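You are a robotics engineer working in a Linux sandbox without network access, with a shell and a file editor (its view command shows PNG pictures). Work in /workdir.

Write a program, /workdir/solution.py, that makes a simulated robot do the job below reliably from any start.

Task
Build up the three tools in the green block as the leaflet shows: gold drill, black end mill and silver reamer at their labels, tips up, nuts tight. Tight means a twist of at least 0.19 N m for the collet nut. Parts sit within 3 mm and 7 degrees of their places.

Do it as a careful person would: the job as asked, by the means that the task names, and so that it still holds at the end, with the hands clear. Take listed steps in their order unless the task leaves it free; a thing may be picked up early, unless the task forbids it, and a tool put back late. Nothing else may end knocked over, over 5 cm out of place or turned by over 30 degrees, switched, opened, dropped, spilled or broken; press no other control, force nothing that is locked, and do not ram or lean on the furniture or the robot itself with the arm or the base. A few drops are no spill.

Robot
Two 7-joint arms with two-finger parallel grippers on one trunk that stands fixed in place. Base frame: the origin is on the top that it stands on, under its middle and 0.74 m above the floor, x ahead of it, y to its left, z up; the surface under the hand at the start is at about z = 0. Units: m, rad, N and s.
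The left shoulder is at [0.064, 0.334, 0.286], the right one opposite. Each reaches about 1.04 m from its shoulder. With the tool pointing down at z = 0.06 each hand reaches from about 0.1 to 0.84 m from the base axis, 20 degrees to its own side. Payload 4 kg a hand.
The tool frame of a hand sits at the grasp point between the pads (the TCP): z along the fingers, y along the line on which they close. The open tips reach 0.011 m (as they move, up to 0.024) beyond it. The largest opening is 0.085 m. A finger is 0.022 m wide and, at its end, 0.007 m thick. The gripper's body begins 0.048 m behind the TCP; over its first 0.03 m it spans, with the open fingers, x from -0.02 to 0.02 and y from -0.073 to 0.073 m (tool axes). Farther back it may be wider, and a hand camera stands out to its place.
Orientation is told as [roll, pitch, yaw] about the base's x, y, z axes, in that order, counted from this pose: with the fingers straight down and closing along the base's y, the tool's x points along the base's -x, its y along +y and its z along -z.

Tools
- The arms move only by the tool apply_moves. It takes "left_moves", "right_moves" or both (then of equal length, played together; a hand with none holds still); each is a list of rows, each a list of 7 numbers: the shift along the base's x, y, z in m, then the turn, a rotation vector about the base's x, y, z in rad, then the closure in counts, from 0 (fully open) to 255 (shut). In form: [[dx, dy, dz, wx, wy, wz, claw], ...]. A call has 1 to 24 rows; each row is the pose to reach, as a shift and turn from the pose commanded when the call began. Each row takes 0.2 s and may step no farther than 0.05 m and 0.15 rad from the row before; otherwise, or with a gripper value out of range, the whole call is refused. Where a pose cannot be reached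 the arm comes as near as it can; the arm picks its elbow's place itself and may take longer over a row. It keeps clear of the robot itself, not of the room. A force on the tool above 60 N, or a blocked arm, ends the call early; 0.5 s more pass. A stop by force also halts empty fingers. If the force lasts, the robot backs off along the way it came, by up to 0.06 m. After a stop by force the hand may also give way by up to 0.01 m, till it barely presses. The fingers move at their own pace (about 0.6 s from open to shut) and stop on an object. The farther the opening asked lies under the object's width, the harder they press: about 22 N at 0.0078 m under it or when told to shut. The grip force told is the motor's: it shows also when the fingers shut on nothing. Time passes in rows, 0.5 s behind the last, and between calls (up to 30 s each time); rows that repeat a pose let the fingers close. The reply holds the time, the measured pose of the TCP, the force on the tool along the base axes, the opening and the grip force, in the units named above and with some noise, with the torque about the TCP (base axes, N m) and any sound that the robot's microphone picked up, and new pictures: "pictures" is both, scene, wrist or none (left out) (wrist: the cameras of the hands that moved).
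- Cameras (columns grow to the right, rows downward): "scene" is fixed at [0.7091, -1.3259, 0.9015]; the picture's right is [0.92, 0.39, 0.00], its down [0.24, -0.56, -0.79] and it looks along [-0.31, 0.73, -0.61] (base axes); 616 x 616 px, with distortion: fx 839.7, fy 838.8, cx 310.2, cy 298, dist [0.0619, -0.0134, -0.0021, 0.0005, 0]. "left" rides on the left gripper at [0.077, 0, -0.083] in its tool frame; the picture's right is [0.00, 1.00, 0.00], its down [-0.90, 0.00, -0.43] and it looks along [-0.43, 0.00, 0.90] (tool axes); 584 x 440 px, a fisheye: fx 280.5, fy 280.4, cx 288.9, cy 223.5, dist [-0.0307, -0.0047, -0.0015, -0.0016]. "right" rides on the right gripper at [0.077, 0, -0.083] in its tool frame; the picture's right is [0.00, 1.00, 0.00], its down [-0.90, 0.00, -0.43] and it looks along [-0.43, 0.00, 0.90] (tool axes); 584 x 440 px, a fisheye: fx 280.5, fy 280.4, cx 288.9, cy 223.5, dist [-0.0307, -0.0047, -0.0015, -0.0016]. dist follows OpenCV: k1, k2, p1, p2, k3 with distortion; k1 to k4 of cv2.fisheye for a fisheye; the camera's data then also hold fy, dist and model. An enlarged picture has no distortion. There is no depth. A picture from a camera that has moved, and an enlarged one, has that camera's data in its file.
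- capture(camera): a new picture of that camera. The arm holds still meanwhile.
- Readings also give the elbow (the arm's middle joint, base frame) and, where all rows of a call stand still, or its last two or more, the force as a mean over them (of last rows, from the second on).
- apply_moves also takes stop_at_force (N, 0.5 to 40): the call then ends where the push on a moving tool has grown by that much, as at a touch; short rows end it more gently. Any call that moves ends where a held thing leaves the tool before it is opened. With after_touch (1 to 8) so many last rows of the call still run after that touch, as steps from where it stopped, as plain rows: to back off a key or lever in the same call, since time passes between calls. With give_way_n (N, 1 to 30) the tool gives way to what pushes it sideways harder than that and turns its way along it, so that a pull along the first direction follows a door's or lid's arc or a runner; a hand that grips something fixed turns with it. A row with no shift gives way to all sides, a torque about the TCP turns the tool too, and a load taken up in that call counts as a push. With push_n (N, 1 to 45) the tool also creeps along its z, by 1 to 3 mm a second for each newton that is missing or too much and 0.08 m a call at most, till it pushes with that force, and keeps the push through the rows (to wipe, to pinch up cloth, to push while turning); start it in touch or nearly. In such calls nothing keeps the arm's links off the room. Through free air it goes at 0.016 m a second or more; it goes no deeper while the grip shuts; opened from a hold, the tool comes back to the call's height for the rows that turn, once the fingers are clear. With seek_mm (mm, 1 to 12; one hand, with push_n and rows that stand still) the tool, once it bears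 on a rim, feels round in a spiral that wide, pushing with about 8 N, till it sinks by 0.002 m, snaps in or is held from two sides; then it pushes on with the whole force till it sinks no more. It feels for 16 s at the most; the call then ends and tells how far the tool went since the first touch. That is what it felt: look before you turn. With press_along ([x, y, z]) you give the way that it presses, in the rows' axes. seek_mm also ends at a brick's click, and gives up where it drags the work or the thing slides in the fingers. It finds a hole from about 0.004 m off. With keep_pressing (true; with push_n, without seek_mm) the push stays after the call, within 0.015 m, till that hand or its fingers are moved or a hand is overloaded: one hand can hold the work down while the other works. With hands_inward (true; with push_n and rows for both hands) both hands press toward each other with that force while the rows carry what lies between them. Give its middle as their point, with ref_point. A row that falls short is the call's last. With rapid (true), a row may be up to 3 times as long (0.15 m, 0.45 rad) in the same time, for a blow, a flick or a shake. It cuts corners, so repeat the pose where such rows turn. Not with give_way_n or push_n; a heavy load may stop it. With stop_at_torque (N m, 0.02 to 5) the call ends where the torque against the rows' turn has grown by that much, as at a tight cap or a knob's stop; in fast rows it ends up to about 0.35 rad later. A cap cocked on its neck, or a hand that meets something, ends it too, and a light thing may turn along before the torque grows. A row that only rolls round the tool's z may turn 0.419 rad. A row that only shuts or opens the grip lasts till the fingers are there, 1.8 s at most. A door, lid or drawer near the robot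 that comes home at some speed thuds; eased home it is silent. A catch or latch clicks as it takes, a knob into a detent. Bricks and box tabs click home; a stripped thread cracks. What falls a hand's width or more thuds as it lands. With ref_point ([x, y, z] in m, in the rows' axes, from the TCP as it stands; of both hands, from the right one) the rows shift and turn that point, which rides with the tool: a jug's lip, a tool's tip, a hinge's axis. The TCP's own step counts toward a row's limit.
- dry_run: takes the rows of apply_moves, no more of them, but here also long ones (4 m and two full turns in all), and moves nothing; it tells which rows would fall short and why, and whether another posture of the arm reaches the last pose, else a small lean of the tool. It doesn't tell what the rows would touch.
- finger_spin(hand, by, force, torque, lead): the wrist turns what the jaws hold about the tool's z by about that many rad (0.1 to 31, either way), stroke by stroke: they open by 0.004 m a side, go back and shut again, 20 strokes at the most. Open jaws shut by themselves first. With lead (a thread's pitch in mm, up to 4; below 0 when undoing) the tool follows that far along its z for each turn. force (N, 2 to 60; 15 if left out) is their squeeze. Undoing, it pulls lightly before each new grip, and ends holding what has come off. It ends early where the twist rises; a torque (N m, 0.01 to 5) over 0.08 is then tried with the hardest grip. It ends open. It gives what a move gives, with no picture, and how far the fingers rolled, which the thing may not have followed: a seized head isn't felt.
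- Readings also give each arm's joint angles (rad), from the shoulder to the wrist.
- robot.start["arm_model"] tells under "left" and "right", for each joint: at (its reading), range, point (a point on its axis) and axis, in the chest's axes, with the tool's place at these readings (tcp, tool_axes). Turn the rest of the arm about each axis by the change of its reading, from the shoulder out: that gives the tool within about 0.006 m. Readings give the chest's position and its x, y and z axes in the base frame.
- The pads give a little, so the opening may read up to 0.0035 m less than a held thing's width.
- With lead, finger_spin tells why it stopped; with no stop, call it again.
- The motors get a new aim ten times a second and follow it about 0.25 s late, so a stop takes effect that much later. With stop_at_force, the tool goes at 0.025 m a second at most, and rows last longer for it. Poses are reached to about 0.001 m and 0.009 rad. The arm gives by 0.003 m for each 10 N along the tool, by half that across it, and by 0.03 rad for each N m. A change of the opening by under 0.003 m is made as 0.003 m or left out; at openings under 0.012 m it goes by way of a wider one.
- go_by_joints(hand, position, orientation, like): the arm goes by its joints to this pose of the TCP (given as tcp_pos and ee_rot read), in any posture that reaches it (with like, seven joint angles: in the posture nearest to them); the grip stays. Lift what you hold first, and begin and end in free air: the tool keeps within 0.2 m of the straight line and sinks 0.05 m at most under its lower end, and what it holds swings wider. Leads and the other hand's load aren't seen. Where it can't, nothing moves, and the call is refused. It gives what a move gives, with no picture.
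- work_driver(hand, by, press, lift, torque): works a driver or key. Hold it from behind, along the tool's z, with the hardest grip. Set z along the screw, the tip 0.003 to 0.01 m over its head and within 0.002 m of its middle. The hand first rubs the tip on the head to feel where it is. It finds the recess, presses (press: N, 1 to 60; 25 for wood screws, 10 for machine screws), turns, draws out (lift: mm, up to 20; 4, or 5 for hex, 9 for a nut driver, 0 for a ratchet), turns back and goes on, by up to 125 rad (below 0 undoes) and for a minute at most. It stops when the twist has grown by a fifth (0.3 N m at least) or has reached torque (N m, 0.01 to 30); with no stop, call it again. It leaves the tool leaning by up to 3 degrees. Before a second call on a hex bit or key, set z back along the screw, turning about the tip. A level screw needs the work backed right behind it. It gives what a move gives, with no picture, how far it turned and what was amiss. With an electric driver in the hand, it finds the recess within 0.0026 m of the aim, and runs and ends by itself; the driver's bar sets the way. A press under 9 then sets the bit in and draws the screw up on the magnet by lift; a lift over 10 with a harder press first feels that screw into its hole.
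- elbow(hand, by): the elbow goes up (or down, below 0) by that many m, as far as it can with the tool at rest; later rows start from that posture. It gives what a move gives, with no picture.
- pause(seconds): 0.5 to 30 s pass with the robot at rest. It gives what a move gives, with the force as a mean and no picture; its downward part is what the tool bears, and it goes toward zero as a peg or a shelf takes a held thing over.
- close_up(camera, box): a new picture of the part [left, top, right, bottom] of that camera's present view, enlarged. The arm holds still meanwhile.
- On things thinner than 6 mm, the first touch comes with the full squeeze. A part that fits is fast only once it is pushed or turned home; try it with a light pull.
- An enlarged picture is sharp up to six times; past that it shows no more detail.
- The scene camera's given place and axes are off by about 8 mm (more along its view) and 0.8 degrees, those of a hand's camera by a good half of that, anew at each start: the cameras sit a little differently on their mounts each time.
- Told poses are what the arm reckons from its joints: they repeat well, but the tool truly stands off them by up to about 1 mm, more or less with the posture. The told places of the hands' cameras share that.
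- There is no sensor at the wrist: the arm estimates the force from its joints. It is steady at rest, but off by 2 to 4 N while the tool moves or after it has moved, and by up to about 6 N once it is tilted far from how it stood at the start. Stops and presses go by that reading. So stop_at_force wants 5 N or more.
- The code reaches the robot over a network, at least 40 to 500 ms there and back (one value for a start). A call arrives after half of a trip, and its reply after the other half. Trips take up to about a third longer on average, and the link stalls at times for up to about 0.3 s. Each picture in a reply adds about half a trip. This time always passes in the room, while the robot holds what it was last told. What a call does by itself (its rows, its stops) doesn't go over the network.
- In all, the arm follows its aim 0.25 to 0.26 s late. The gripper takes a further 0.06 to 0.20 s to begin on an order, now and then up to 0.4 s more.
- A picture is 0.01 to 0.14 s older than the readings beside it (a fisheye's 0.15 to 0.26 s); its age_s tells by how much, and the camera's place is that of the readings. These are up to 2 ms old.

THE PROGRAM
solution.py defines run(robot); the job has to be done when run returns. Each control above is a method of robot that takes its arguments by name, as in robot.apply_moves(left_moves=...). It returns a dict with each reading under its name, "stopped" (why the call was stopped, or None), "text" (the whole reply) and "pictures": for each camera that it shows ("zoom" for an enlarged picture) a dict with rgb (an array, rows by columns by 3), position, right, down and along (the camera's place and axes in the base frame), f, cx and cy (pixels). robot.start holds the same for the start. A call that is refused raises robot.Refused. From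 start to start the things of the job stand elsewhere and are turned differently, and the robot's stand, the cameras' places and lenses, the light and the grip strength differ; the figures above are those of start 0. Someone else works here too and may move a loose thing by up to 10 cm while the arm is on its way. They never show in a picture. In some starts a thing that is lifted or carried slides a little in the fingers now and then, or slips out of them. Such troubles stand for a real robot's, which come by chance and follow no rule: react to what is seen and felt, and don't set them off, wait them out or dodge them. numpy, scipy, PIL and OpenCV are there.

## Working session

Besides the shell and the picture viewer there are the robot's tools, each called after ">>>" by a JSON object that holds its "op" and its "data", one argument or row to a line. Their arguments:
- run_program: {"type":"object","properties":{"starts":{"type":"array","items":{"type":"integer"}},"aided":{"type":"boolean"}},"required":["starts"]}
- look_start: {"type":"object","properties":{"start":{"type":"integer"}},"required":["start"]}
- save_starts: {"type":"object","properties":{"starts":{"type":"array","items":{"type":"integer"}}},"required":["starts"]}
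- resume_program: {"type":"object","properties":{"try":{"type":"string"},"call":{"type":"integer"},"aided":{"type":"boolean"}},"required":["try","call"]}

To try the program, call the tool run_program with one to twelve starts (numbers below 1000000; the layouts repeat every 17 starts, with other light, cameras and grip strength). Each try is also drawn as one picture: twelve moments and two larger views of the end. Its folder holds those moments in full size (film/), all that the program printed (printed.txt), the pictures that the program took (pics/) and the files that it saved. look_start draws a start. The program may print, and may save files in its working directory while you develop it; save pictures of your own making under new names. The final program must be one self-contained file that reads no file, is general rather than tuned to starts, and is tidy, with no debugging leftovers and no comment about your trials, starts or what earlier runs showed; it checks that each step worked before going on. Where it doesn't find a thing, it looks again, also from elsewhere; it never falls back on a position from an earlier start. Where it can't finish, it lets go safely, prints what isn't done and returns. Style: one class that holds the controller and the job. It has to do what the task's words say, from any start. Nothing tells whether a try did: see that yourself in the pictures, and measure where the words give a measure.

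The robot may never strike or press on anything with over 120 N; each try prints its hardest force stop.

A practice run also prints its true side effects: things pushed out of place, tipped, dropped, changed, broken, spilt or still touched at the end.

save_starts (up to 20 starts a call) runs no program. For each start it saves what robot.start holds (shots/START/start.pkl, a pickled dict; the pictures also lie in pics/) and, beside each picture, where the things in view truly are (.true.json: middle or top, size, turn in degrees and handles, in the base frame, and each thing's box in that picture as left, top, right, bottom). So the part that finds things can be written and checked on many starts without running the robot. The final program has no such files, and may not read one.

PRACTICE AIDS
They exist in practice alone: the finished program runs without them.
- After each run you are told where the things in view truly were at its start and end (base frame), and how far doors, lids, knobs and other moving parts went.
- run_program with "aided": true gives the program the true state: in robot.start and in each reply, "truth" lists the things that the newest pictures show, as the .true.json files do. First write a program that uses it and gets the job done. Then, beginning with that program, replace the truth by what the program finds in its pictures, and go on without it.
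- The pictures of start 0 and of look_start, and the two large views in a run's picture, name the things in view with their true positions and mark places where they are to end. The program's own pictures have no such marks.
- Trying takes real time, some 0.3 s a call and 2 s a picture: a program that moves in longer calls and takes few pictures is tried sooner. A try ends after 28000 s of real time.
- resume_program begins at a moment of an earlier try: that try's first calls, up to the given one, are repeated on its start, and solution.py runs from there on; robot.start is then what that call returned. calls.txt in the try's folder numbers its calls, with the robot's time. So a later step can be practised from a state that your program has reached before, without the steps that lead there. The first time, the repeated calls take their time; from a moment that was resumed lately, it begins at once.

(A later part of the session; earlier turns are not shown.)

```bash
cd /workdir; sed -n 258,460p dev/parts/e_job.py
```

```text
    def choose_hand(self):
        """Finds the block roughly, if need be by turning the hand cameras about, and takes the arm next to it."""
        pictures = list(self.robot.start["pictures"].values())
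        for turn in (1.0, -2.0, 1.0, None):
            self.block = find_block([make_view(picture) for picture in pictures])
            if self.block is not None or turn is None:
                break
            rows = [[0, 0, 0, 0, 0, turn * step / 8, 0] for step in range(1, 9)]
            self.call("apply_moves", left_moves=rows, right_moves=rows, pictures="both")
            pictures = list(self.readings["pictures"].values())
        if self.block is None:
            raise RuntimeError("the green block is not in sight")
        self.hand = "left" if self.block[1] > 0 else "right"
        self.shoulder = SHOULDERS[self.hand]
        self.camera = make_view(self.robot.capture(camera=self.hand)["pictures"][self.hand])
        (eye, axes), pose = self.camera.told, self.pose()
        self.camera.told = (eye - pose[:3]) @ tool_axes(pose), axes @ tool_axes(pose)
        set_mount(self.camera, self.mount)
        self.fixtures = self.robot_shapes() + [slope(places_round(self.block, [0], [0.13], [0])[0], 0.9)]

    def robot_shapes(self):
        """The post, the base of this arm, and the other arm, which stays where it is."""
        other = "left" if self.hand == "right" else "right"
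        tcp, elbow = self.reading("tcp_pos", other), self.reading("elbow", other)
        wrist = tcp - WRIST_TO_TCP * tool_axes(np.r_[tcp, self.reading("ee_rot", other)])[:, 2]
        return [cylinder(0 * UP, 0.085 * UP, 0.054), box([-0.022, 0, 0.088], np.eye(3), [0.196, 0.066, 0.04]),
                cylinder(0.1 * UP, [-0.14, 0, 0.78], 0.026),
                cylinder(self.shoulder * [1, 1, 0], self.shoulder + 0.05 * UP, 0.052),
                cylinder(*(tcp + np.outer([-0.07, 1.15], wrist - tcp)), 0.1), cylinder(wrist, elbow, 0.07)]

    def survey(self, shift):
        """Wide views from all over the bench, and close-ups of the sockets while the camera is not yet calibrated."""
        side = np.sign(about_z(self.block[2])[:2, 0] @ (self.block - self.shoulder)[:2])
        wide, close = [], []
        self.grip(FULL_OPENING)
        for x, y, turn in STATIONS:
            point = on_bench(self.block, [side * x + shift[0], y + shift[1], 0])
            if self.go_to_view(point, [0.35, 0.39, 0.43], lambda sights, twists: (
                    3 * np.arccos(sights[:, 2].clip(-1, 1)) + np.abs(twists + side * np.radians(turn))), 0.16):
                wide.append(self.view_of(self.robot.capture(camera=self.hand)["pictures"][self.hand]))
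                for socket in [] if self.mount.any() else sockets_of(self.block):
                    pixel, distance = self.pixel_of(socket)
                    if distance < 0.38 and np.linalg.norm(pixel - self.camera.centre + [0, 40]) < 150:
                        close.append(self.close_up(socket, 0.06))
        if len(wide) < 3:
            raise RuntimeError("the bench can't be surveyed")
        return wide, close

    def map_fixtures(self, views):
        """Finds the two blue stands and the leaflet."""
        guesses = partial(places_round, self.block)
        blue, places = [colour_lead(view, 2) for view in views], []
        for length, width, height in (PARTS_STAND, CHUCK_STAND):
            spots = guesses(np.arange(-0.6, 0.65, 0.02), np.arange(-0.3, 0.3, 0.02), [0])
            spots = spots[np.argsort(-agreement(views, blue, spots * [1, 1, 0] + height * UP))[:160]]
            fits = [fit_panel(views, blue, height * UP, [length / 2, 0, 0], [0, width / 2, 0],
                              np.vstack([spots + np.radians(first + turn) * UP for turn in range(0, 60, 15)]))
                    for first in (0, 60, 120)]
            places.append(max(fits, key=lambda fit: fit[1])[0])
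        face, pale = np.array(LEAFLET) * [0, 0.5, 0.5], [paleness(view) for view in views]
        fits = [fit_panel(views, pale, face, [LEAFLET[0] / 2, 0, 0], face,
                          guesses(np.arange(-0.3, 0.3, 0.03), first + np.arange(0, 0.06, 0.02), np.arange(-20, 21, 8)))
                for first in (0.1, 0.16, 0.22, 0.28)]
        self.set_fixtures(*places, max(fits, key=lambda fit: fit[1])[0])

    def set_fixtures(self, parts_stand, chuck_stand, leaflet):
        wall = np.r_[(leaflet + about_z(self.block[2]) @ [0, 0.35, 0])[:2], self.block[2]]
        self.slabs = [(self.block, PLATE), (parts_stand, PARTS_STAND), (self.block, BLOCK), (chuck_stand, CHUCK_STAND)]
        self.holes = on_bench(parts_stand, CUTTER_HOLES)
        self.fixtures = self.robot_shapes() + [slab(*each) for each in self.slabs]
        self.fixtures += [slab(np.r_[socket[:2], self.block[2]], KEYS) for socket in sockets_of(self.block)]
        self.fixtures += [slab(wall, (3, 0.2, 2)), slope(leaflet, LEAFLET[0] + 0.02)]

    def read_labels(self):
        """Tells each socket which cutter belongs into it; returns the close-ups."""
        side = about_z(self.block[2]) @ [0, -0.6, 0.8]
        scores, views = np.zeros((3, 3)), [[], [], []]
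        for index in [1, 0, 2] * 3:
            if scores[index].max() < 0.45 and not (views[index] and (scores.max(1) > 0.45).sum() > 1):
                x = self.sockets[index].x
                if view := self.look_at(on_bench(self.block, [x, -0.03, 0.055]), 0.06, side, views[index]):
                    views[index].append(view)
                    scores[index] = np.maximum(scores[index], read_label(view, self.block, x))
        if (scores.max(1) > 0.4).sum() < 2:
            raise RuntimeError("the labels can't be read")
        for socket, column in zip(self.sockets, best_pairing(scores)):
            socket.cutter = list(LABELS)[column]
        return sum(views, [])

    def spots_round(self, centre, length, width):
        """Points on the bench, and on the fixtures' tops, where there is room for a part.
        Only one that has fallen can be on the block or on the chucks' stand."""
        spots = grid(np.arange(-length / 2, length / 2, 0.003), np.arange(-width / 2, width / 2, 0.003), [0])
        spots = on_bench(np.r_[centre[:2], self.block[2]], spots)
        for place, size in self.slabs[:4 if self.strewn else 2]:
            spots[slab(place, size)(spots + 0.001 * UP) < 0, 2] = size[2]
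        for distance in self.obstacles():
            spots = spots[distance(spots + 0.012 * UP) > 0.003]
        return spots

    def missing(self):
        """The kinds of the parts whose place is not known, one entry for each part."""
        kinds = ["chuck"] * 3 + ["nut"] * 3 + list(LABELS) + ["collet"] * 3
        for part in self.known_parts():
            kinds.remove(part.kind if part.kind in kinds else next(kind for kind in kinds if kind in LABELS))
        return kinds

    def leads(self, views, former):
        """Places that are worth a close look, as (kinds, point, reach): where parts were before, then clear outlines
        of standing parts, then by turns the faint outlines and whatever stands out from the bench, above all near
        the place where a part was last seen."""
        yield from (([part.kind], middle_of(part), 0.012) for part in former)
        odd, faint = [oddness(view) for view in views], []
        for kind in self.wanted(KINDS):
            rest, spots = KINDS[kind].rests[0], self.spots_round(self.block, 1.25, 0.6)
            spots = spots[spots[:, 2] == PARTS_STAND[2]] if kind in LABELS else spots
            spots = spots[np.argsort(-agreement(views, odd, spots + rest[1] * UP))[:15000]]
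            for part in sorted(scan(kind, rest, spots, views, 8), key=lambda part: -part.score):
                if part.score > (0.2 if kind == "chuck" else 0.3):
                    yield [kind], middle_of(part), 0.012
                else:
                    faint.append(part)
        faint.sort(key=lambda part: -part.score)
        spots = self.spots_round(self.block, 1.25, 0.6) + 0.012 * UP
        origin = self.block if self.last_seen is None else self.last_seen
        merits = carving(views, odd, spots) / (1 + ((spots - origin)[:, :2] ** 2).sum(1) / 0.3 ** 2)
        merits *= np.clip(np.min([distance(spots) for distance in self.obstacles()], axis=0) / 0.025, 0.3, 1)
        for index in range(12):
            spot = spots[merits.argmax()]
            merits[np.linalg.norm(spots - spot, axis=1) < 0.035] = 0
            yield list(KINDS), spot, 0.036
            yield from [([part.kind], middle_of(part), 0.012) for part in faint[index:index + 1]]

    def wanted(self, kinds):
        """Those of the kinds that are missing; any one of the missing cutters stands for them all."""
        missing, asked = self.missing(), [kind for kind in kinds if kind in LABELS]
        cutters = [kind for kind in [*asked, *LABELS] if asked and kind in missing]
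        return [kind for kind in KINDS if kind in cutters[:1] or kind in missing and kind in set(kinds) - set(LABELS)]

    def inspect(self, kinds, point, reach, least):
        """If a part of these kinds is missing, takes a close look round the point, and notes down the missing part
        that shows best there. One that fell, or that does not show clearly, has to show from more sides, and then
        with the least certainty. It takes more where the hand has come in vain before."""
        if not self.wanted(kinds) or self.room_at(point) < 0.003:
            return
        views, spots = [], self.spots_round(point, 2 * reach, 2 * reach)
        while len(spots) and len(views) < 3 and (view := self.look_at(point, 0.05 + reach, earlier=views)):
            views.append(blank_edges(view, self.slabs))
            fits = [part for kind in self.wanted([*kinds, "chuck", "collet", "nut"]) for rest in KINDS[kind].rests
                    for part in scan(kind, rest, spots, views, 3) if self.has_room(part)]
            fits = [settle(part, views) for part in sorted(fits, key=partial(certainty, views=views))[-4:]]
            fits += [let_lean(part, views) for part in fits if is_lying(part) and len(views) > 1]
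            part = max(filter(self.has_room, fits), default=None,
                       key=lambda part: certainty(part, views) - 20 * self.unrest(part))
            if not part or certainty(part, views) < 0.7 * least and (reach > 0.02 or len(views) > 1):
                return
            misses = sum(np.linalg.norm(middle_of(part) - place) < length_of(part.kind) / 4 for place in self.misses)
            fallen = is_lying(part) or part.kind in LABELS and not part.hidden
            if certainty(part, views) > [0.35 + fallen, 0.25, least][len(views) - 1] + 0.08 * misses:
                if part.kind in LABELS:
                    part = tip_ahead(part, views) if is_lying(part) else part
                    part.colours = colour_of(part, view)
                return self.loose.append(moved(part, np.eye(3), self.sinking(part) * UP))
            point = middle_of(part)
            spots = np.vstack([spots, self.spots_round(point, 0.03, 0.03)])

    def take_stock(self):
        """Finds the fixtures and all parts that are not yet in the block. While one is missing, it looks again
        from somewhat other places, and makes do with less certainty."""
        lost, self.lost = self.lost, None
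        for socket in self.sockets if lost else ():
            if self.due(socket) == lost.kind and np.linalg.norm((lost.foot - self.axis_of(socket))[:2]) < 0.03:
                self.stock_known = True
                return self.check_seat(socket)
        former, self.loose = self.loose, []
        for least, shift in zip((0.17, 0.14, 0.11, 0.09), self.survey_shifts):
            wide, close = self.survey(shift)
            if not self.mount.any():
                self.block = fit_block(wide, self.block)
                self.block, self.mount = calibrate(wide + close, self.block, self.mount)
                set_mount(self.camera, self.mount)
            self.map_fixtures(wide)
            if not self.sockets[0].cutter:
                self.block, self.mount = calibrate(wide + close + self.read_labels(), self.block, self.mount)
            del close
            for lead in self.leads(wide, former):
                self.inspect(*lead, least)
                if not self.missing():
                    self.name_cutters()
                    self.stock_known = True
                    return
        raise LookupError("can't find: " + ", ".join(self.missing()))

    def forget(self, part, in_vain=False):
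        """Has the part searched for anew; in_vain tells that it is not, or no longer, at its place."""
        self.misses += [middle_of(part)] * in_vain
        self.loose, self.stock_known = [other for other in self.loose if other is not part], False
        self.last_seen = middle_of(part)

    def name_cutters(self):
        cutters = [part for part in self.loose if part.kind in LABELS]
        placed = [part.kind for part in self.known_parts()[len(self.loose):]]
        kinds = [kind for kind in LABELS if kind not in placed]
```

```bash
cd /workdir; sed -n 460,635p dev/parts/e_job.py
```

```text
        kinds = [kind for kind in LABELS if kind not in placed]
        if cutters:
            scores = np.array([[cutter.colours[kind] for kind in kinds] for cutter in cutters])
            for cutter, column in zip(cutters, best_pairing(scores)):
                cutter.kind = kinds[column]

    # ------------------------------------------------------------ taking and placing

    def due(self, socket):
        """The kind of part that goes next into the socket."""
        return ("chuck", "collet", socket.cutter, "nut", None)[len(socket.stack)]

    def axis_of(self, socket):
        """Where the socket's axis meets the bench: by the last part that was put in."""
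        return socket.stack[-1].foot * [1, 1, 0] if socket.stack else on_bench(self.block, [socket.x, 0, 0])

    def placings(self, held, socket, headings):
        """For each heading: the pose in which to let go of the held part, the pose above that to come by,
        and the clearance between the two."""
        kind, width = KINDS[held.kind], width_of(held)
        lean = [np.arctan2(held.axis[1], -held.axis[2]), np.arcsin(held.axis[0])]
        seated = poses_holding(held.foot, self.axis_of(socket) + kind.seat * UP,
                               np.c_[np.tile(lean, (len(headings), 1)), headings])
        spheres = np.unique(np.vstack([hand_spheres(width), hand_spheres(width + PLAY)]), axis=0)
        drop = max(kind.rim + 0.001 - lowest(spheres, seated[0]), 0)
        top = max([TRAVEL_HEIGHT] + [part.foot[2] + length_of(part.kind) for part in socket.stack])
        rise = top + SLIDE + 0.01 - kind.seat
        gaps = self.clearance_above(raised(seated, drop), rise - drop, spheres, [*socket.stack, self.unseated])
        return raised(seated, drop), raised(seated, rise), gaps - (drop > 0.018 or held.grip != kind.grips[0])

    def rest_for(self, kind, lean):
        """The most upright rest in which a hand that leans so over a part can put it down, and what that costs."""
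        rests = np.array([rest for rest in KINDS[kind].rests if rest[0] or kind not in LABELS])
        tilts = np.abs(np.abs(lean)[..., None] - rests[:, 0])
        costs = rests[:, 0] + tilts / 2 + 10 * np.maximum(tilts - 0.9, 0)
        return rests[costs.argmin(-1)], costs.min(-1)

    def grasps(self, part, socket=None):
        """Yields (cost, pose of the grasp, pose above it), the best first; with a socket, only such as let the part
        be placed there. The pads lie along the part; the hand may lean over it and come from any side."""
        kind, spheres = KINDS[part.kind], hand_spheres(width_of(part) + PLAY)
        choices = grid(kind.depths, HEADINGS - np.pi, HEADINGS)
        turns = frame_along(part.axis, UP if is_lying(part) else (1, 0, 0))
        turns = turns @ Rotation.from_euler("yz", choices[:, 1:]).as_matrix()
        depth, lean, _ = choices.T
        overlap = depth * np.abs(np.sin(lean)) + 0.011 * np.abs(np.cos(lean))
        usable = (turns[:, 2, 2] > np.cos(MOST_LEAN)) & (np.abs(turns[:, 2, 1]) < 0.6) & (overlap > 0.003)
        usable &= (np.abs(lean) < MOST_LEAN) & (part.grip == kind.grips[0]) | (not socket)
        (depth, lean, _), turns = choices[usable].T, turns[usable]
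        if not usable.any():
            return
        points = np.outer(tip_reach(width_of(part)) - depth, UP)
        poses = poses_holding(points, grip_of(part), Rotation.from_matrix(turns).as_euler("xyz"))
        joints, tilts = joints_of(self.shoulder, poses), np.arccos(turns[:, 2, 2].clip(-1, 1))
        room = room_of(joints)
        costs = np.maximum(np.abs(lean), tilts) if socket else tilts / 2 + self.rest_for(part.kind, lean)[1]
        costs += 30 * (kind.depths[0] - depth) + 0.5 * np.abs(turns[:, 2, 1]) - 5 * np.minimum(room, 0.04)
        costs += 0.02 * np.abs(joints[:, 5] - self.joints()[5])
        heights = lowest(spheres, poses)
        order = np.array([index for index in np.argsort(costs) if room[index] > 0 and heights[index] > 0], int)
        rises = max(TRAVEL_HEIGHT, spheres_of(part)[:, 2].max() + 0.012) - heights

        @lru_cache(maxsize=None)
        def can_place(reach, lean):
            held = copy(part)
            held.axis = np.array([np.sin(lean), 0, -np.cos(lean)])
            held.foot = reach * UP - part.grip * held.axis
            return self.placings(held, socket, self.block[2] + HEADINGS)[2].max() > 0.004

        for first in range(0, len(order), 110):
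            batch = order[first:first + 110]
            gaps = self.clearance_above(poses[batch], np.maximum(rises[batch], self.lift_of(part)), spheres, [part])
            found = [(costs[index] - 25 * min(gap, 0.012), poses[index], raised(poses[index], rises[index]))
                     for index, gap in zip(batch, gaps)
                     if gap > 0.001 + 0.002 * self.touches and (not socket or can_place(points[index, 2], lean[index]))]
            yield from sorted(found, key=lambda grasp: grasp[0])

    def lift_of(self, part):
        """How far a part must be lifted to clear the things on the bench."""
        return max(TRAVEL_HEIGHT + SLIDE + 0.01 - spheres_of(part)[:, 2].min(), 0.085)

    def take_hold(self, part, socket=None):
        """Comes over the part, makes sure of where it is now, and grips it; tells whether it was in reach."""
        self.grip(width_of(part) + PLAY)
        for _ in range(3):
            grasp = next((grasp for _, grasp, above in islice(self.grasps(part, socket), self.touches, 24, 3)
                          if self.travel(above, [grasp])), None)
            if grasp is None:
                return False
            view = self.close_up(middle_of(part), 0.035 + length_of(part.kind) / 3)
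            turns = [0.06 * UP] * is_lying(part)
            seen = settle(refine(part, [view], 0.003 * np.eye(3)[:2], turns, (0.006, 0.003)), [view])
            if certainty(seen, [view]) < 0.1:
                self.forget(part, in_vain=True)
                self.unseated = None
                raise RuntimeError(f"the {part.kind} is no longer where it was")
            shift, turn = grip_of(seen) - grip_of(part), np.linalg.norm(seen.axis - part.axis)
            vars(part).update(vars(seen))
            if np.linalg.norm(shift) < 0.004 and turn < 0.05:
                break
        grasp = grasp + np.r_[shift, 0, 0, 0]
        self.move(self.line_to(raised(grasp, self.pose()[2] - grasp[2])))
        if self.follow(self.line_to(grasp, 0.006), stop_at_force=9):
            self.touches += 1
            self.forget(part)
            raise RuntimeError(f"the fingers touched something on their way to the {part.kind}")
        self.close_on(part)
        pose, axes = self.pose(), tool_axes(self.pose())
        self.held, self.taken_from = moved(part, axes.T, -pose[:3] @ axes), pose
        self.held.foot[1], self.held.hidden = 0.0, 0.0
        self.held.axis = unit(self.held.axis * [1, 0, 1])
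        self.loose, self.unseated, self.touches = [other for other in self.loose if other is not part], None, 0
        return True

    def take(self, part, socket=None):
        if self.take_hold(part, socket):
            self.move(self.line_to(raised(self.pose(), self.lift_of(part)), 0.015))
        return bool(self.held)

    def drag_out(self, part, grip):
        """Pulls a lying part into the open, with the pads at this height on it; tells whether it could."""
        usual, part.grip = part.grip, grip
        try:
            if not self.take_hold(part):
                return False
        finally:
            part.grip = usual
        ways = np.pad(about_z(HEADINGS)[:, :, 0], ((0, 0), (0, 3)))
        gaps = [self.clearance(self.pose() + far * ways, self.spheres(), floor=-1) for far in np.linspace(0.01, 0.1, 7)]
        way = ways[np.argmax(10 * np.minimum(np.min(gaps, axis=0), 0.002) + gaps[-1])]
        self.follow(self.line_to(self.pose() + 0.1 * way, 0.005), stop_at_force=9)
        dragged = moved(self.held, tool_axes(self.pose()), self.pose()[:3])
        self.loose.append(make_part(part.kind, dragged.foot, dragged.axis))
        self.let_go(raised(self.pose(), 0.11))
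        return True

    def pushing_poses(self, part, shift, on_top):
        """Poses, the most upright first, from which the shut fingers can move a part by so much:
        behind it, or with their lowest point on its top."""
        spheres, middle, way = self.spheres(), middle_of(part), unit(shift[:3])
        choices = grid([-0.008, 0, 0.008], [-0.45, 0, 0.45], [-0.8, -0.4, 0, 0.4, 0.8], HEADINGS[::3])
        choices = choices[np.argsort(np.abs(choices) @ [50, 1, 1, 0])]
        poses = poses_holding(tip_reach(0) * UP, middle, choices[:, 1:])
        if on_top:
            centres = sphere_centres(spheres, poses)
            poses[:, :3] += middle - (softmax(-centres[..., 2:] / 0.001, axis=1) * centres).sum(1)
        else:
            behind = ((middle - spheres_of(part)[:, :3]) @ way).max() + 0.018
            poses[:, :3] += np.outer(choices[:, 0], np.cross(way, UP)) - behind * way
        height = radius_of(part.kind, length_of(part.kind) / 2) + 0.002 if on_top else -0.003
        poses[:, 2] += middle[2] + height - lowest(spheres, poses)
        poses = poses[self.clearance_above(poses, np.full(len(poses), 0.13), spheres, [part] * on_top) > 0.001]
        for share in np.linspace(0, 1, 9)[1:]:
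            poses = poses[self.clearance(poses + share * shift, spheres, [part]) > 0.001] if len(poses) else poses
        return poses

    def push_out(self, part, far):
        """Moves a hemmed-in part so far towards the open with the shut fingers: from behind, or lengthwise with a
        light press on its top. Tells whether there was a way."""
        self.grip(0)
        steps, ways = np.linspace(0, far, 9)[:, None], about_z(HEADINGS)[:, :, 0]
        gaps = np.min([distance(spheres_of(part)[:, :3] + (steps * ways[:, None])[..., None, :]).min(-1)
                       for distance in self.obstacles([part])], axis=0)
        ways = ways[gaps.min(1) > np.minimum(gaps[:, 0], 0.003) - 0.001]
        merits = self.merit_of((middle_of(part) + 0.9 * far * ways) * [1, 1, 0] + 0.004 * UP)
        pushes = [(merit, np.r_[far * way, 0, 0, 0], False) for merit, way in zip(merits, ways)]
        pushes += [(merit - 0.01, 0.6 * shift, True) for (merit, shift, _), way in zip(pushes, ways)
                   if abs(way @ part.axis) > 0.92]
        for _, shift, on_top in sorted(pushes, key=lambda push: -push[0]):
            for pose in self.pushing_poses(part, shift, on_top)[:9:3]:
                if self.travel(raised(pose, 0.13), [pose, pose + shift]):
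                    self.forget(part, in_vain=True)
                    self.strewn = True
                    if on_top:
                        self.lower(pose)
                        path = self.pose() + np.outer(np.linspace(-0.5, 1, 24).clip(0), shift)
```

```bash
cd /workdir; cat dev/parts/a_head.py; cat dev/parts/z_dev.py; ls runs | tail; ls runs/038* | head -30
```

```text
"""Builds up a drill, an end mill and a reamer in the green block: chucks, then collets, then cutters, then nuts.

The hand camera surveys the bench and is calibrated on the block's sockets. Parts are found by fitting their
outlines to the pictures. Each part is looked at just before it is taken, and again once it is in its place.
"""
from collections import Counter
from contextlib import suppress
from copy import copy
from functools import lru_cache, partial
from itertools import combinations, cycle, islice, permutations
from types import SimpleNamespace

import cv2
import numpy as np
from PIL import Image, ImageDraw, ImageFont
from scipy.optimize import least_squares
from scipy.spatial.transform import Rotation
from scipy.special import softmax

UP = np.array([0.0, 0.0, 1.0])

# The robot. A pose is [x, y, z, roll, pitch, yaw], as the robot tells it.
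FINGERS_DOWN = np.diag([-1.0, 1.0, -1.0])
SHOULDERS = {"left": np.array([0.06, 0.33, 0.286]), "right": np.array([0.06, -0.33, 0.286])}
UPPER_ARM, FOREARM, WRIST_TO_TCP = 0.421, 0.3145, 0.3095
JOINT_RANGES = np.array([[-2.8, -1.0, 0.5, -1.9, 0.15, -2.85], [2.8, 2.0, 2.51, 1.9, 1.92, 2.85]])
JOINT_SWEEPS = np.array([0.5, 0.5, 0.4, 0.25, 0.35, 0.1])  # about how far each radian moves the hand
FULL_OPENING, METRES_PER_COUNT = 0.0853, 0.000336
PALM_DEPTH = 0.048
CAMERA_PLACE = np.array([0.077, 0.0, -0.083])
CLEAR_SIGHT = np.array([-0.259, 0.0, 0.966])  # from the camera, past the finger tips
TRAVEL_HEIGHT = 0.115  # above every part that stands on the bench
PLAY = 0.011  # by how much the fingers open wider than a part
SLIDE = 0.013  # by how much a part may sink between the pads
MOST_LEAN = 1.25  # of a hand that takes or places a part
HEADINGS = np.radians(np.arange(0, 360, 10))

# The fixtures. The block's x runs along its row of sockets, with the labels on the side of -y.
BLOCK, PLATE, KEYS = (0.268, 0.072, 0.063), (0.29, 0.122, 0.008), (0.06, 0.016, 0.071)
PARTS_STAND, CHUCK_STAND = (0.176, 0.204, 0.024), (0.076, 0.23, 0.056)
LEAFLET = (0.42, 0.138, 0.265)
SOCKET_PITCH, SOCKET_RADIUS, KEY_HEIGHT = 0.095, 0.0172, 0.008
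LABEL_HEIGHT = 0.040
LABELS = {"drill": "T0 TWIST DRILL", "mill": "T0 END MILL", "reamer": "T0 REAMER"}
CUTTER_HOLES, CUTTER_HOLE_DEPTH = [[0, y, 0] for y in (-0.072, 0, 0.072)], 0.018  # in the parts' stand
THREAD_PITCH, THREAD_LENGTH, TIGHT = 0.0015, 0.006, 0.19

# Where the survey looks from: x and y in the block's frame, x away from the arm, and the turn of the wrist.
STATIONS = [(0.4, 0.08, -40), (0.44, 0.0, -110), (0.25, -0.12, -130), (0.1, 0.08, -50), (0.02, -0.02, 20),
            (-0.12, 0.08, 70), (-0.28, -0.06, 110), (-0.33, 0.1, 40)]

# The parts, all round.
#   profile: (height, radius) from the foot up and over the top face
#   rests:   (tilt, height of the middle) of the ways it can rest on a flat top, or in a hole in one
#   grips:   the height on it that the pads take when it stands, when it lies and when it is upside down
#   depths:  how far behind the finger tips that height may lie
#   seat:    the height of its foot when it is in place; rim: the top of what it is set into
#   sunk:    the height of its foot below which it is safe to let go
#   crown:   the height on it above which it looks unlike that rim; clear: how well its crown must show there
KINDS = {
    "chuck": SimpleNamespace(
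        profile=[(0, 0.009), (0.048, 0.0159), (0.048, 0.023), (0.064, 0.023), (0.064, 0.015), (0.084, 0.015),
                 (0.084, 0.016), (0.098, 0.016), (0.098, 0.0125)],
        rests=[(0, 0.049), (1.274, 0.0218), (1.571, 0.023), (3.141, 0.049)], grips=(0.091, 0.056, 0.056),
        depths=(0.02, 0.015, 0.011, 0.006), seat=0.014, rim=0.061, sunk=0.057, crown=0.047, clear=0.4),
    "collet": SimpleNamespace(
        profile=[(0, 0.009), (0.027, 0.0125), (0.0305, 0.0125), (0.0305, 0.0087), (0.035, 0.0087), (0.035, 0.0055)],
        rests=[(0, 0.0175), (1.44, 0.0111), (3.141, 0.0175)], grips=(0.0285, 0.0285, 0.02),
        depths=(0.008, 0.005, 0.002), seat=0.088, rim=0.112, sunk=0.108, crown=0.031, clear=0.25),
    "nut": SimpleNamespace(
        profile=[(0, 0.0165), (0, 0.021), (0.019, 0.021), (0.022, 0.0186), (0.022, 0.0098)],
        rests=[(0, 0.011), (1.571, 0.021), (3.141, 0.011)], grips=(0.014, 0.011, 0.01),
        depths=(0.011, 0.007, 0.003, 0), seat=0.108, rim=0.078, sunk=0.123, crown=0.0, clear=0.37),
    **{name: SimpleNamespace(
        profile=[(0, 0.005), (length, 0.005)],
        rests=[(0, length / 2 - CUTTER_HOLE_DEPTH), (0, length / 2), (1.571, 0.005)], grips=(0.056, 0.056, 0.02),
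        depths=(0.01, 0.0035, 0.0018, 0, -0.0018, -0.004, -0.0063), seat=0.088, rim=0.123, sunk=0.111, crown=0.035,
        clear=0.52)
       for name, length in (("drill", 0.076), ("mill", 0.070), ("reamer", 0.080))},
}


# ================================================================ DEV ONLY
import pickle, time, resource, glob, os
np.set_printoptions(precision=4, suppress=True, linewidth=200)
CFG = {}
exec(open('/workdir/dev/cfg.py').read(), CFG)
NAME = {'collet chuck': 'chuck', 'collet': 'collet', 'collet nut': 'nut', 'twist drill': 'drill', 'end mill': 'mill', 'reamer': 'reamer'}
LOG = open('log.txt', 'w')
_print = print
class Spy:
    def __init__(s, robot): s.r = robot; s.start = robot.start; s.Refused = robot.Refused; s.n = s.m = 0; s.aided = 'truth' in robot.start; s.t = robot.start.get('time', 0); s.truth = []; s.t0 = time.time(); s.np = 0
    def __getattr__(s, name):
        def f(**k):
            s.n += 1
            if s.t > CFG.get('LIMIT', 1600) or s.n > CFG.get('CALLS', 1e9): raise KeyboardInterrupt('dev limit')
            try: r = getattr(s.r, name)(**k)
            except s.Refused as e: log('REFUSED', name, str(e)[:60], *[np.round(k[a], 2) for a in ('position', 'orientation', 'like') if a in k]); raise
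            s.t = r.get('time', s.t); s.m += 1
            if r.get('pictures'): s.truth = r.get('truth') or []; s.np += 1
            if name == 'dry_run':
                if 'every row' not in r['text']: log('  dry:', r['text'][:400].replace('\n', '|'))
            elif name not in ('capture', 'close_up'):
                odd = [l for l in r['text'].split('\n') if not l.startswith(('time', 'left_', 'right_', 'chest', 'left joints allow', 'right joints allow'))]
                h = 'left' if 'left_moves' in k or k.get('hand') == 'left' else 'right'
                o = {a: b for a, b in k.items() if not a.endswith('moves') and a not in ('hand', 'position', 'orientation', 'like')}
                if 'like' in k: o = f"off {1e3 * np.linalg.norm(np.subtract(k['position'], r[h + '_tcp_pos'])):.1f} dq {np.abs(np.subtract(k['like'], r[h + '_joint angles'])).max():.2f}"
                log('   ', name[:5], len(k.get(h + '_moves', [])), o or '', np.array(r[h + '_tcp_pos']), np.array(r[h + '_ee_rot']), 'F', np.array(r[h + '_ft_force']), 'Tz', r[h + '_torque'][2], 'w', r[h + '_gripper_width'], r[h + '_gripper_force'], 'q', np.round(r[h + '_joint angles'], 2), '|'.join(odd)[:400])
            return r
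        return f
def log(*a):
    _print(f'[{SPY.n} {SPY.t:.0f}s {time.time() - SPY.t0:.0f}r]', *a, file=LOG, flush=True)
def print(*a):
    log('PRINT', *a)
    if not str(a[0]).startswith(('Once', 'Not done')): _print(f'[{SPY.n} {SPY.t:.0f}s]', *a)
def err(p):
    T = [t for t in SPY.truth if t['name'] in NAME and (NAME[t['name']] == p.kind or p.kind in LABELS and NAME[t['name']] in LABELS)]
    s = f'{p.kind} mid {middle_of(p)} tilt {np.degrees(np.arccos(np.clip(p.axis[2], -1, 1))):.1f} score {p.score:.2f}'
    if T:
        t = min(T, key=lambda t: np.linalg.norm(middle_of(p) - t['centre']))
        s += f" ERR {np.round(1e3 * (middle_of(p) - t['centre']), 1)} true tilt {t['tilt']}"
        s += f" yaw {t['yaw']}"
    return s
def shot(v, parts, tag):
    im = v.rgb.copy()
    for p in parts:
        sight = unit(v.eye - p.foot - p.axis * length_of(p.kind) * .7); st = int(round(np.degrees(np.arccos(sight @ p.axis)) / 4))
        X = contours(p.kind, p.hidden, 64)[st][0] @ frame_along(p.axis, sight).T + p.foot
        for k, u in enumerate(project(v, X)): cv2.circle(im, (int(u[0] * 16), int(u[1] * 16)), 20, (255, 0, 0) if k < 64 else (0, 255, 255), -1, cv2.LINE_AA, 4)
    cv2.putText(im, f'{SPY.n} {tag} ' + ' '.join(f'{p.score:.2f}' for p in parts[:1]), (5, 30), 0, 1, (255, 255, 0), 2)
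    Image.fromarray(im).save(f'o_{SPY.n:04d}_{tag}.jpg', quality=85)
_settle = settle
def settle(p, views):
    r = _settle(p, views); LAST.append(r); return r
LAST = []
class Dev(ToolBuilder):
    def close_up(J, *a):
        J.view = super().close_up(*a); return J.view
    def view_of(J, P):
        v = super().view_of(P)
        if CFG.get('KEEP'):
            pickle.dump(dict(P, rgb=cv2.imencode('.png', P['rgb'])[1], pose=J.pose(), width=J.reading('gripper_width'), mount=J.mount, truth=SPY.truth, held=J.held and {k: x for k, x in vars(J.held).items() if k != 'view'}), open(f'v_{SPY.n:04d}.pkl', 'wb'))
        return v
    def set_fixtures(J, *a):
        J.places = a; log('fixtures', J.block, J.mount, a); super().set_fixtures(*a)
    def build(J):
        try: super().build()
        except Exception:
            import traceback; log(traceback.format_exc()); raise
    def read_labels(J):
        r = super().read_labels(); log('labels', [(s.x, s.cutter) for s in J.sockets], len(r)); return r
    def inspect(J, kinds, point, reach, least):
        n, c = len(J.loose), SPY.n; LAST.clear(); super().inspect(kinds, point, reach, least)
        if SPY.n > c:
            best = sorted(LAST, key=lambda p: -p.score)
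            log('inspect', kinds[:2], point, '->', err(J.loose[-1]) if len(J.loose) > n else 'NOTHING', [(p.kind, round(float(p.score), 2)) for p in best[:3]])
            shot(J.view, J.loose[n:] or best[:1], 'insp' if len(J.loose) > n else 'none')
    def take_stock(J):
        try: super().take_stock()
        except LookupError:
            if 'UNFOUND' in CFG: CFG['UNFOUND'](J, globals())
            raise
        log('stock', [(p.kind, p.foot.round(3)) for p in J.loose], 'MB', resource.getrusage(0).ru_maxrss // 1024)
    def take(J, part, socket=None):
        log('take', err(part), 'socket', socket and socket.x); r = super().take(part, socket)
        if r: log('taken', J.taken_from, 'held', J.held.foot, J.held.axis)
        if r and 'DROP' in CFG: CFG['DROP'](J, globals(), socket)
        return r
    def follow(J, path, **o):
        if o.get('stop_at_force') == 9 and LAST and not getattr(J, 'turning', 0): log('hover', err(LAST[-1])); shot(J.view, LAST[-1:], 'hover')
        return super().follow(path, **o)
    def come_round(J, *a):
        J.turning = 1
        try: r = super().come_round(*a)
        finally: J.turning = 0
        log('stroke', len(r), r[0], r[-1, 5]); return r
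    def lower(J, goal):
        if J.held and SPY.aided:
            p = moved(J.held, tool_axes(J.pose()), J.pose()[:3]); v = J.close_up(middle_of(p), .07); log('dead', err(p)); shot(v, [p], 'held')
        r = super().lower(goal)
        if J.held: log('lowered', moved(J.held, tool_axes(J.pose()), J.pose()[:3]).foot, r)
        return r
    def twist_along(J, poses):
        r = super().twist_along(poses); log('twist', r.round(3)); return r
    def sighting(J, name, socket, heights):
        p, V = super().sighting(name, socket, heights); log('sight', err(p), 'foot', p.foot[2].round(4), 'axis off', (1e3 * (J.axis_of(socket) - on_bench(J.block, [socket.x, 0, 0]))).round(1), 'views', [np.arccos(unit(v.eye - middle_of(p))[2]).round(2) for v in V])
        for k, v in enumerate(V): shot(v, [p], f'sight{k}')
        return p, V
    def next_step(J):
        step = super().next_step()
        if J.block is not None and hasattr(J, 'places') and not J.held:
            strip = lambda p: p and dict(vars(p))
            pickle.dump(dict(block=J.block, mount=J.mount, places=J.places, hand=J.hand, told=J.camera.told, cam={k: x for k, x in vars(J.camera).items() if k in ('focal', 'centre', 'fisheye')}, opening=J.opening, readings={k: x for k, x in J.readings.items() if k != 'pictures'},
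                             loose=[strip(p) for p in J.loose], sockets=[dict(vars(s), stack=[strip(p) for p in s.stack]) for s in J.sockets], known=J.stock_known, strewn=J.strewn, lost=strip(J.lost), unseated=strip(J.unseated)), open(f'state_{SPY.m:04d}.pkl', 'wb'))
        if step: log('=====', SPY.m, getattr(step, 'func', step).__name__, [(x.x, J.due(x)) for x in getattr(step, 'args', ())])
        if CFG.get('EXP') and J.stock_known: return CFG['EXP'](J, globals())
        if step and 'UNTIL' in CFG and CFG['UNTIL'](J): return None
        return step
    def choose_hand(J):
        if not CFG.get('STATE'): super().choose_hand(); return log('hand', J.hand, J.block)
        S = pickle.load(open(CFG['STATE'], 'rb')); SPY.n = SPY.m = int(CFG['STATE'][-8:-4])
        J.readings = {**S['readings'], **J.readings}; J.block, J.mount, J.hand, J.opening = S['block'], S['mount'], S['hand'], S['opening']; J.shoulder = SHOULDERS[J.hand]
        def part(p):
            if p: p = SimpleNamespace(**p); p.grip = getattr(p, 'grip', KINDS[p.kind].grips[is_lying(p)]); return p
        J.loose = [part(p) for p in S['loose']]; J.sockets = [SimpleNamespace(**dict(s, stack=[part(p) for p in s['stack']])) for s in S['sockets']]; J.stock_known = S.get('known', True); J.strewn = S.get('strewn', False); J.lost = part(S.get('lost')); J.unseated = part(S.get('unseated'))
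        J.camera = SimpleNamespace(told=S['told'], seen=np.ones((440, 584)), **S['cam']); set_mount(J.camera, J.mount); J.set_fixtures(*S['places'])
        if 'HOOK' in CFG: CFG['HOOK'](J, globals())
def run(robot):
    global SPY
    SPY = Spy(robot)
    for f, more in CFG.get('STATES', {}).items():
        R = pickle.load(open(f, 'rb'))['readings']
        if abs(R['time'] - robot.start.get('time', -99)) < 25 and all(np.abs(np.subtract(R[k], robot.start.get(k, R[k]))).max() < .02 for k in ('left_joint angles', 'right_joint angles')): CFG.update(more, STATE=f)
    try: Dev(SPY).run()
    except BaseException:
        import traceback; log(traceback.format_exc()); print('CRASH', traceback.format_exc()[-300:])
    print('real', round(time.time() - SPY.t0), 'pics', SPY.np, 'MB', resource.getrusage(0).ru_maxrss // 1024)
038_start124
038_start125
038_start126
038_start127
038_start128
038_start129
038_start130
038_start131
038_start132
038_start133
runs/038_start122:
calls.txt
film
film.png
log.txt
o_0036_insp.jpg
o_0038_insp.jpg
o_0040_insp.jpg
o_0042_insp.jpg
o_0044_insp.jpg
o_0049_insp.jpg
o_0053_insp.jpg
o_0056_insp.jpg
o_0058_insp.jpg
o_0061_insp.jpg
o_0063_insp.jpg
o_0065_insp.jpg
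o_0072_hover.jpg
o_0094_sight0.jpg
o_0094_sight1.jpg
o_0098_hover.jpg
o_0120_sight0.jpg
o_0120_sight1.jpg
o_0124_hover.jpg
o_0147_sight0.jpg
o_0147_sight1.jpg
o_0153_hover.jpg
o_0165_sight0.jpg
o_0165_sight1.jpg
o_0169_hover.jpg
```

```bash
cd /workdir; for d in runs/038_* runs/033_* runs/032_*; do echo -n "$d: "; grep -h "\] twist" $d/log.txt | awk '{print $NF}' | paste - - | awk '{printf "%.2f ", $2-$1}'; echo -n " | grip "; grep -h "rapid" $d/log.txt | grep -oP "w 0\.0[34]\d+ \K[\d.]+" | awk '$1>10{s+=$1;n++}END{if(n)printf "%.1f", s/n}'; echo; done; grep -l finger_spin runs/*/calls.txt
```

```text
runs/038_start122: 0.30 0.31 0.30  | grip 22.8
runs/038_start123: 0.51 0.56 0.30  | grip 38.6
runs/038_start124: 0.14 0.30 0.14 0.30 0.23  | grip 22.7
runs/038_start125: 0.43 0.55 0.44  | grip 41.6
runs/038_start126: 0.39 0.45 0.42  | grip 36.6
runs/038_start127: 0.50 0.37 0.48  | grip 36.6
runs/038_start128: 0.35 0.28 0.23  | grip 29.7
runs/038_start129: 0.44 0.54 0.46  | grip 36.7
runs/038_start130: 0.59 0.31 0.30  | grip 32.7
runs/038_start131: 0.44 0.45 0.33  | grip 38.7
runs/038_start132: 0.41 0.40 0.42  | grip 33.6
runs/038_start133: 0.40 0.41 0.37  | grip 31.7
runs/033_start110:  | grip 
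runs/033_start111:  | grip 
runs/033_start112:  | grip 
runs/033_start113:  | grip 
runs/033_start114:  | grip 
runs/033_start115:  | grip 
runs/033_start116:  | grip 
runs/033_start117:  | grip 
runs/033_start118:  | grip 
runs/033_start119:  | grip 
runs/033_start120:  | grip 
runs/033_start121:  | grip 
runs/032_start100:  | grip 
runs/032_start101:  | grip 
runs/032_start102:  | grip 
runs/032_start103:  | grip 
runs/032_start104:  | grip 
runs/032_start105:  | grip 
runs/032_start106:  | grip 
runs/032_start107:  | grip 
runs/032_start108:  | grip 
runs/032_start109:  | grip 
runs/009_start0/calls.txt
runs/012_start0/calls.txtgrep: runs/033_start110/log.txt: No such file or directory
grep: runs/033_start110/log.txt: No such file or directory
grep: runs/033_start111/log.txt: No such file or directory
grep: runs/033_start111/log.txt: No such file or directory
grep: runs/033_start112/log.txt: No such file or directory
grep: runs/033_start112/log.txt: No such file or directory
grep: runs/033_start113/log.txt: No such file or directory
grep: runs/033_start113/log.txt: No such file or directory
grep: runs/033_start114/log.txt: No such file or directory
grep: runs/033_start114/log.txt: No such file or directory
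grep: runs/033_start115/log.txt: No such file or directory
grep: runs/033_start115/log.txt: No such file or directory
grep: runs/033_start116/log.txt: No such file or directory
grep: runs/033_start116/log.txt: No such file or directory
grep: runs/033_start117/log.txt: No such file or directory
grep: runs/033_start117/log.txt: No such file or directory
grep: runs/033_start118/log.txt: No such file or directory
grep: runs/033_start118/log.txt: No such file or directory
grep: runs/033_start119/log.txt: No such file or directory
grep: runs/033_start119/log.txt: No such file or directory
grep: runs/033_start120/log.txt: No such file or directory
grep: runs/033_start120/log.txt: No such file or directory
grep: runs/033_start121/log.txt: No such file or directory
grep: runs/033_start121/log.txt: No such file or directory
grep: runs/032_start100/log.txt: No such file or directory
grep: runs/032_start100/log.txt: No such file or directory
grep: runs/032_start101/log.txt: No such file or directory
grep: runs/032_start101/log.txt: No such file or directory
grep: runs/032_start102/log.txt: No such file or directory
grep: runs/032_start102/log.txt: No such file or directory
grep: runs/032_start103/log.txt: No such file or directory
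grep: runs/032_start103/log.txt: No such file or directory
grep: runs/032_start104/log.txt: No such file or directory
grep: runs/032_start104/log.txt: No such file or directory
grep: runs/032_start105/log.txt: No such file or directory
grep: runs/032_start105/log.txt: No such file or directory
grep: runs/032_start106/log.txt: No such file or directory
grep: runs/032_start106/log.txt: No such file or directory
grep: runs/032_start107/log.txt: No such file or directory
grep: runs/032_start107/log.txt: No such file or directory
grep: runs/032_start108/log.txt: No such file or directory
grep: runs/032_start108/log.txt: No such file or directory
grep: runs/032_start109/log.txt: No such file or directory
grep: runs/032_start109/log.txt: No such file or directory
```

```bash
cd /workdir; grep -n "tighten" runs/038_start124/log.txt | head; ls runs/038_start124/ | grep -v -E "^(o_|v_)"| head -50; cat runs/038_start124/printed.txt | tail -20
```

```text
295:[301 690s 1186r] ===== 301 tighten [(0.0, None)]
371:[374 817s 1424r] ===== 374 tighten [(0.0, None)]
435:[435 919s 1634r] ===== 435 tighten [(-0.095, None)]
509:[506 1050s 1919r] ===== 506 tighten [(-0.095, None)]
569:[563 1160s 2094r] ===== 563 tighten [(0.095, None)]
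calls.txt
film
film.png
log.txt
pics
printed.txt
solution.py
state_0077.pkl
state_0109.pkl
state_0137.pkl
state_0162.pkl
state_0179.pkl
state_0196.pkl
state_0210.pkl
state_0227.pkl
state_0244.pkl
state_0267.pkl
state_0283.pkl
state_0301.pkl
state_0374.pkl
state_0416.pkl
state_0435.pkl
state_0506.pkl
state_0545.pkl
state_0563.pkl
state_0633.pkl
[633 1278s] The three tools are built and their nuts are tight.
[635 1281s] real 2343 pics 85 MB 236
```

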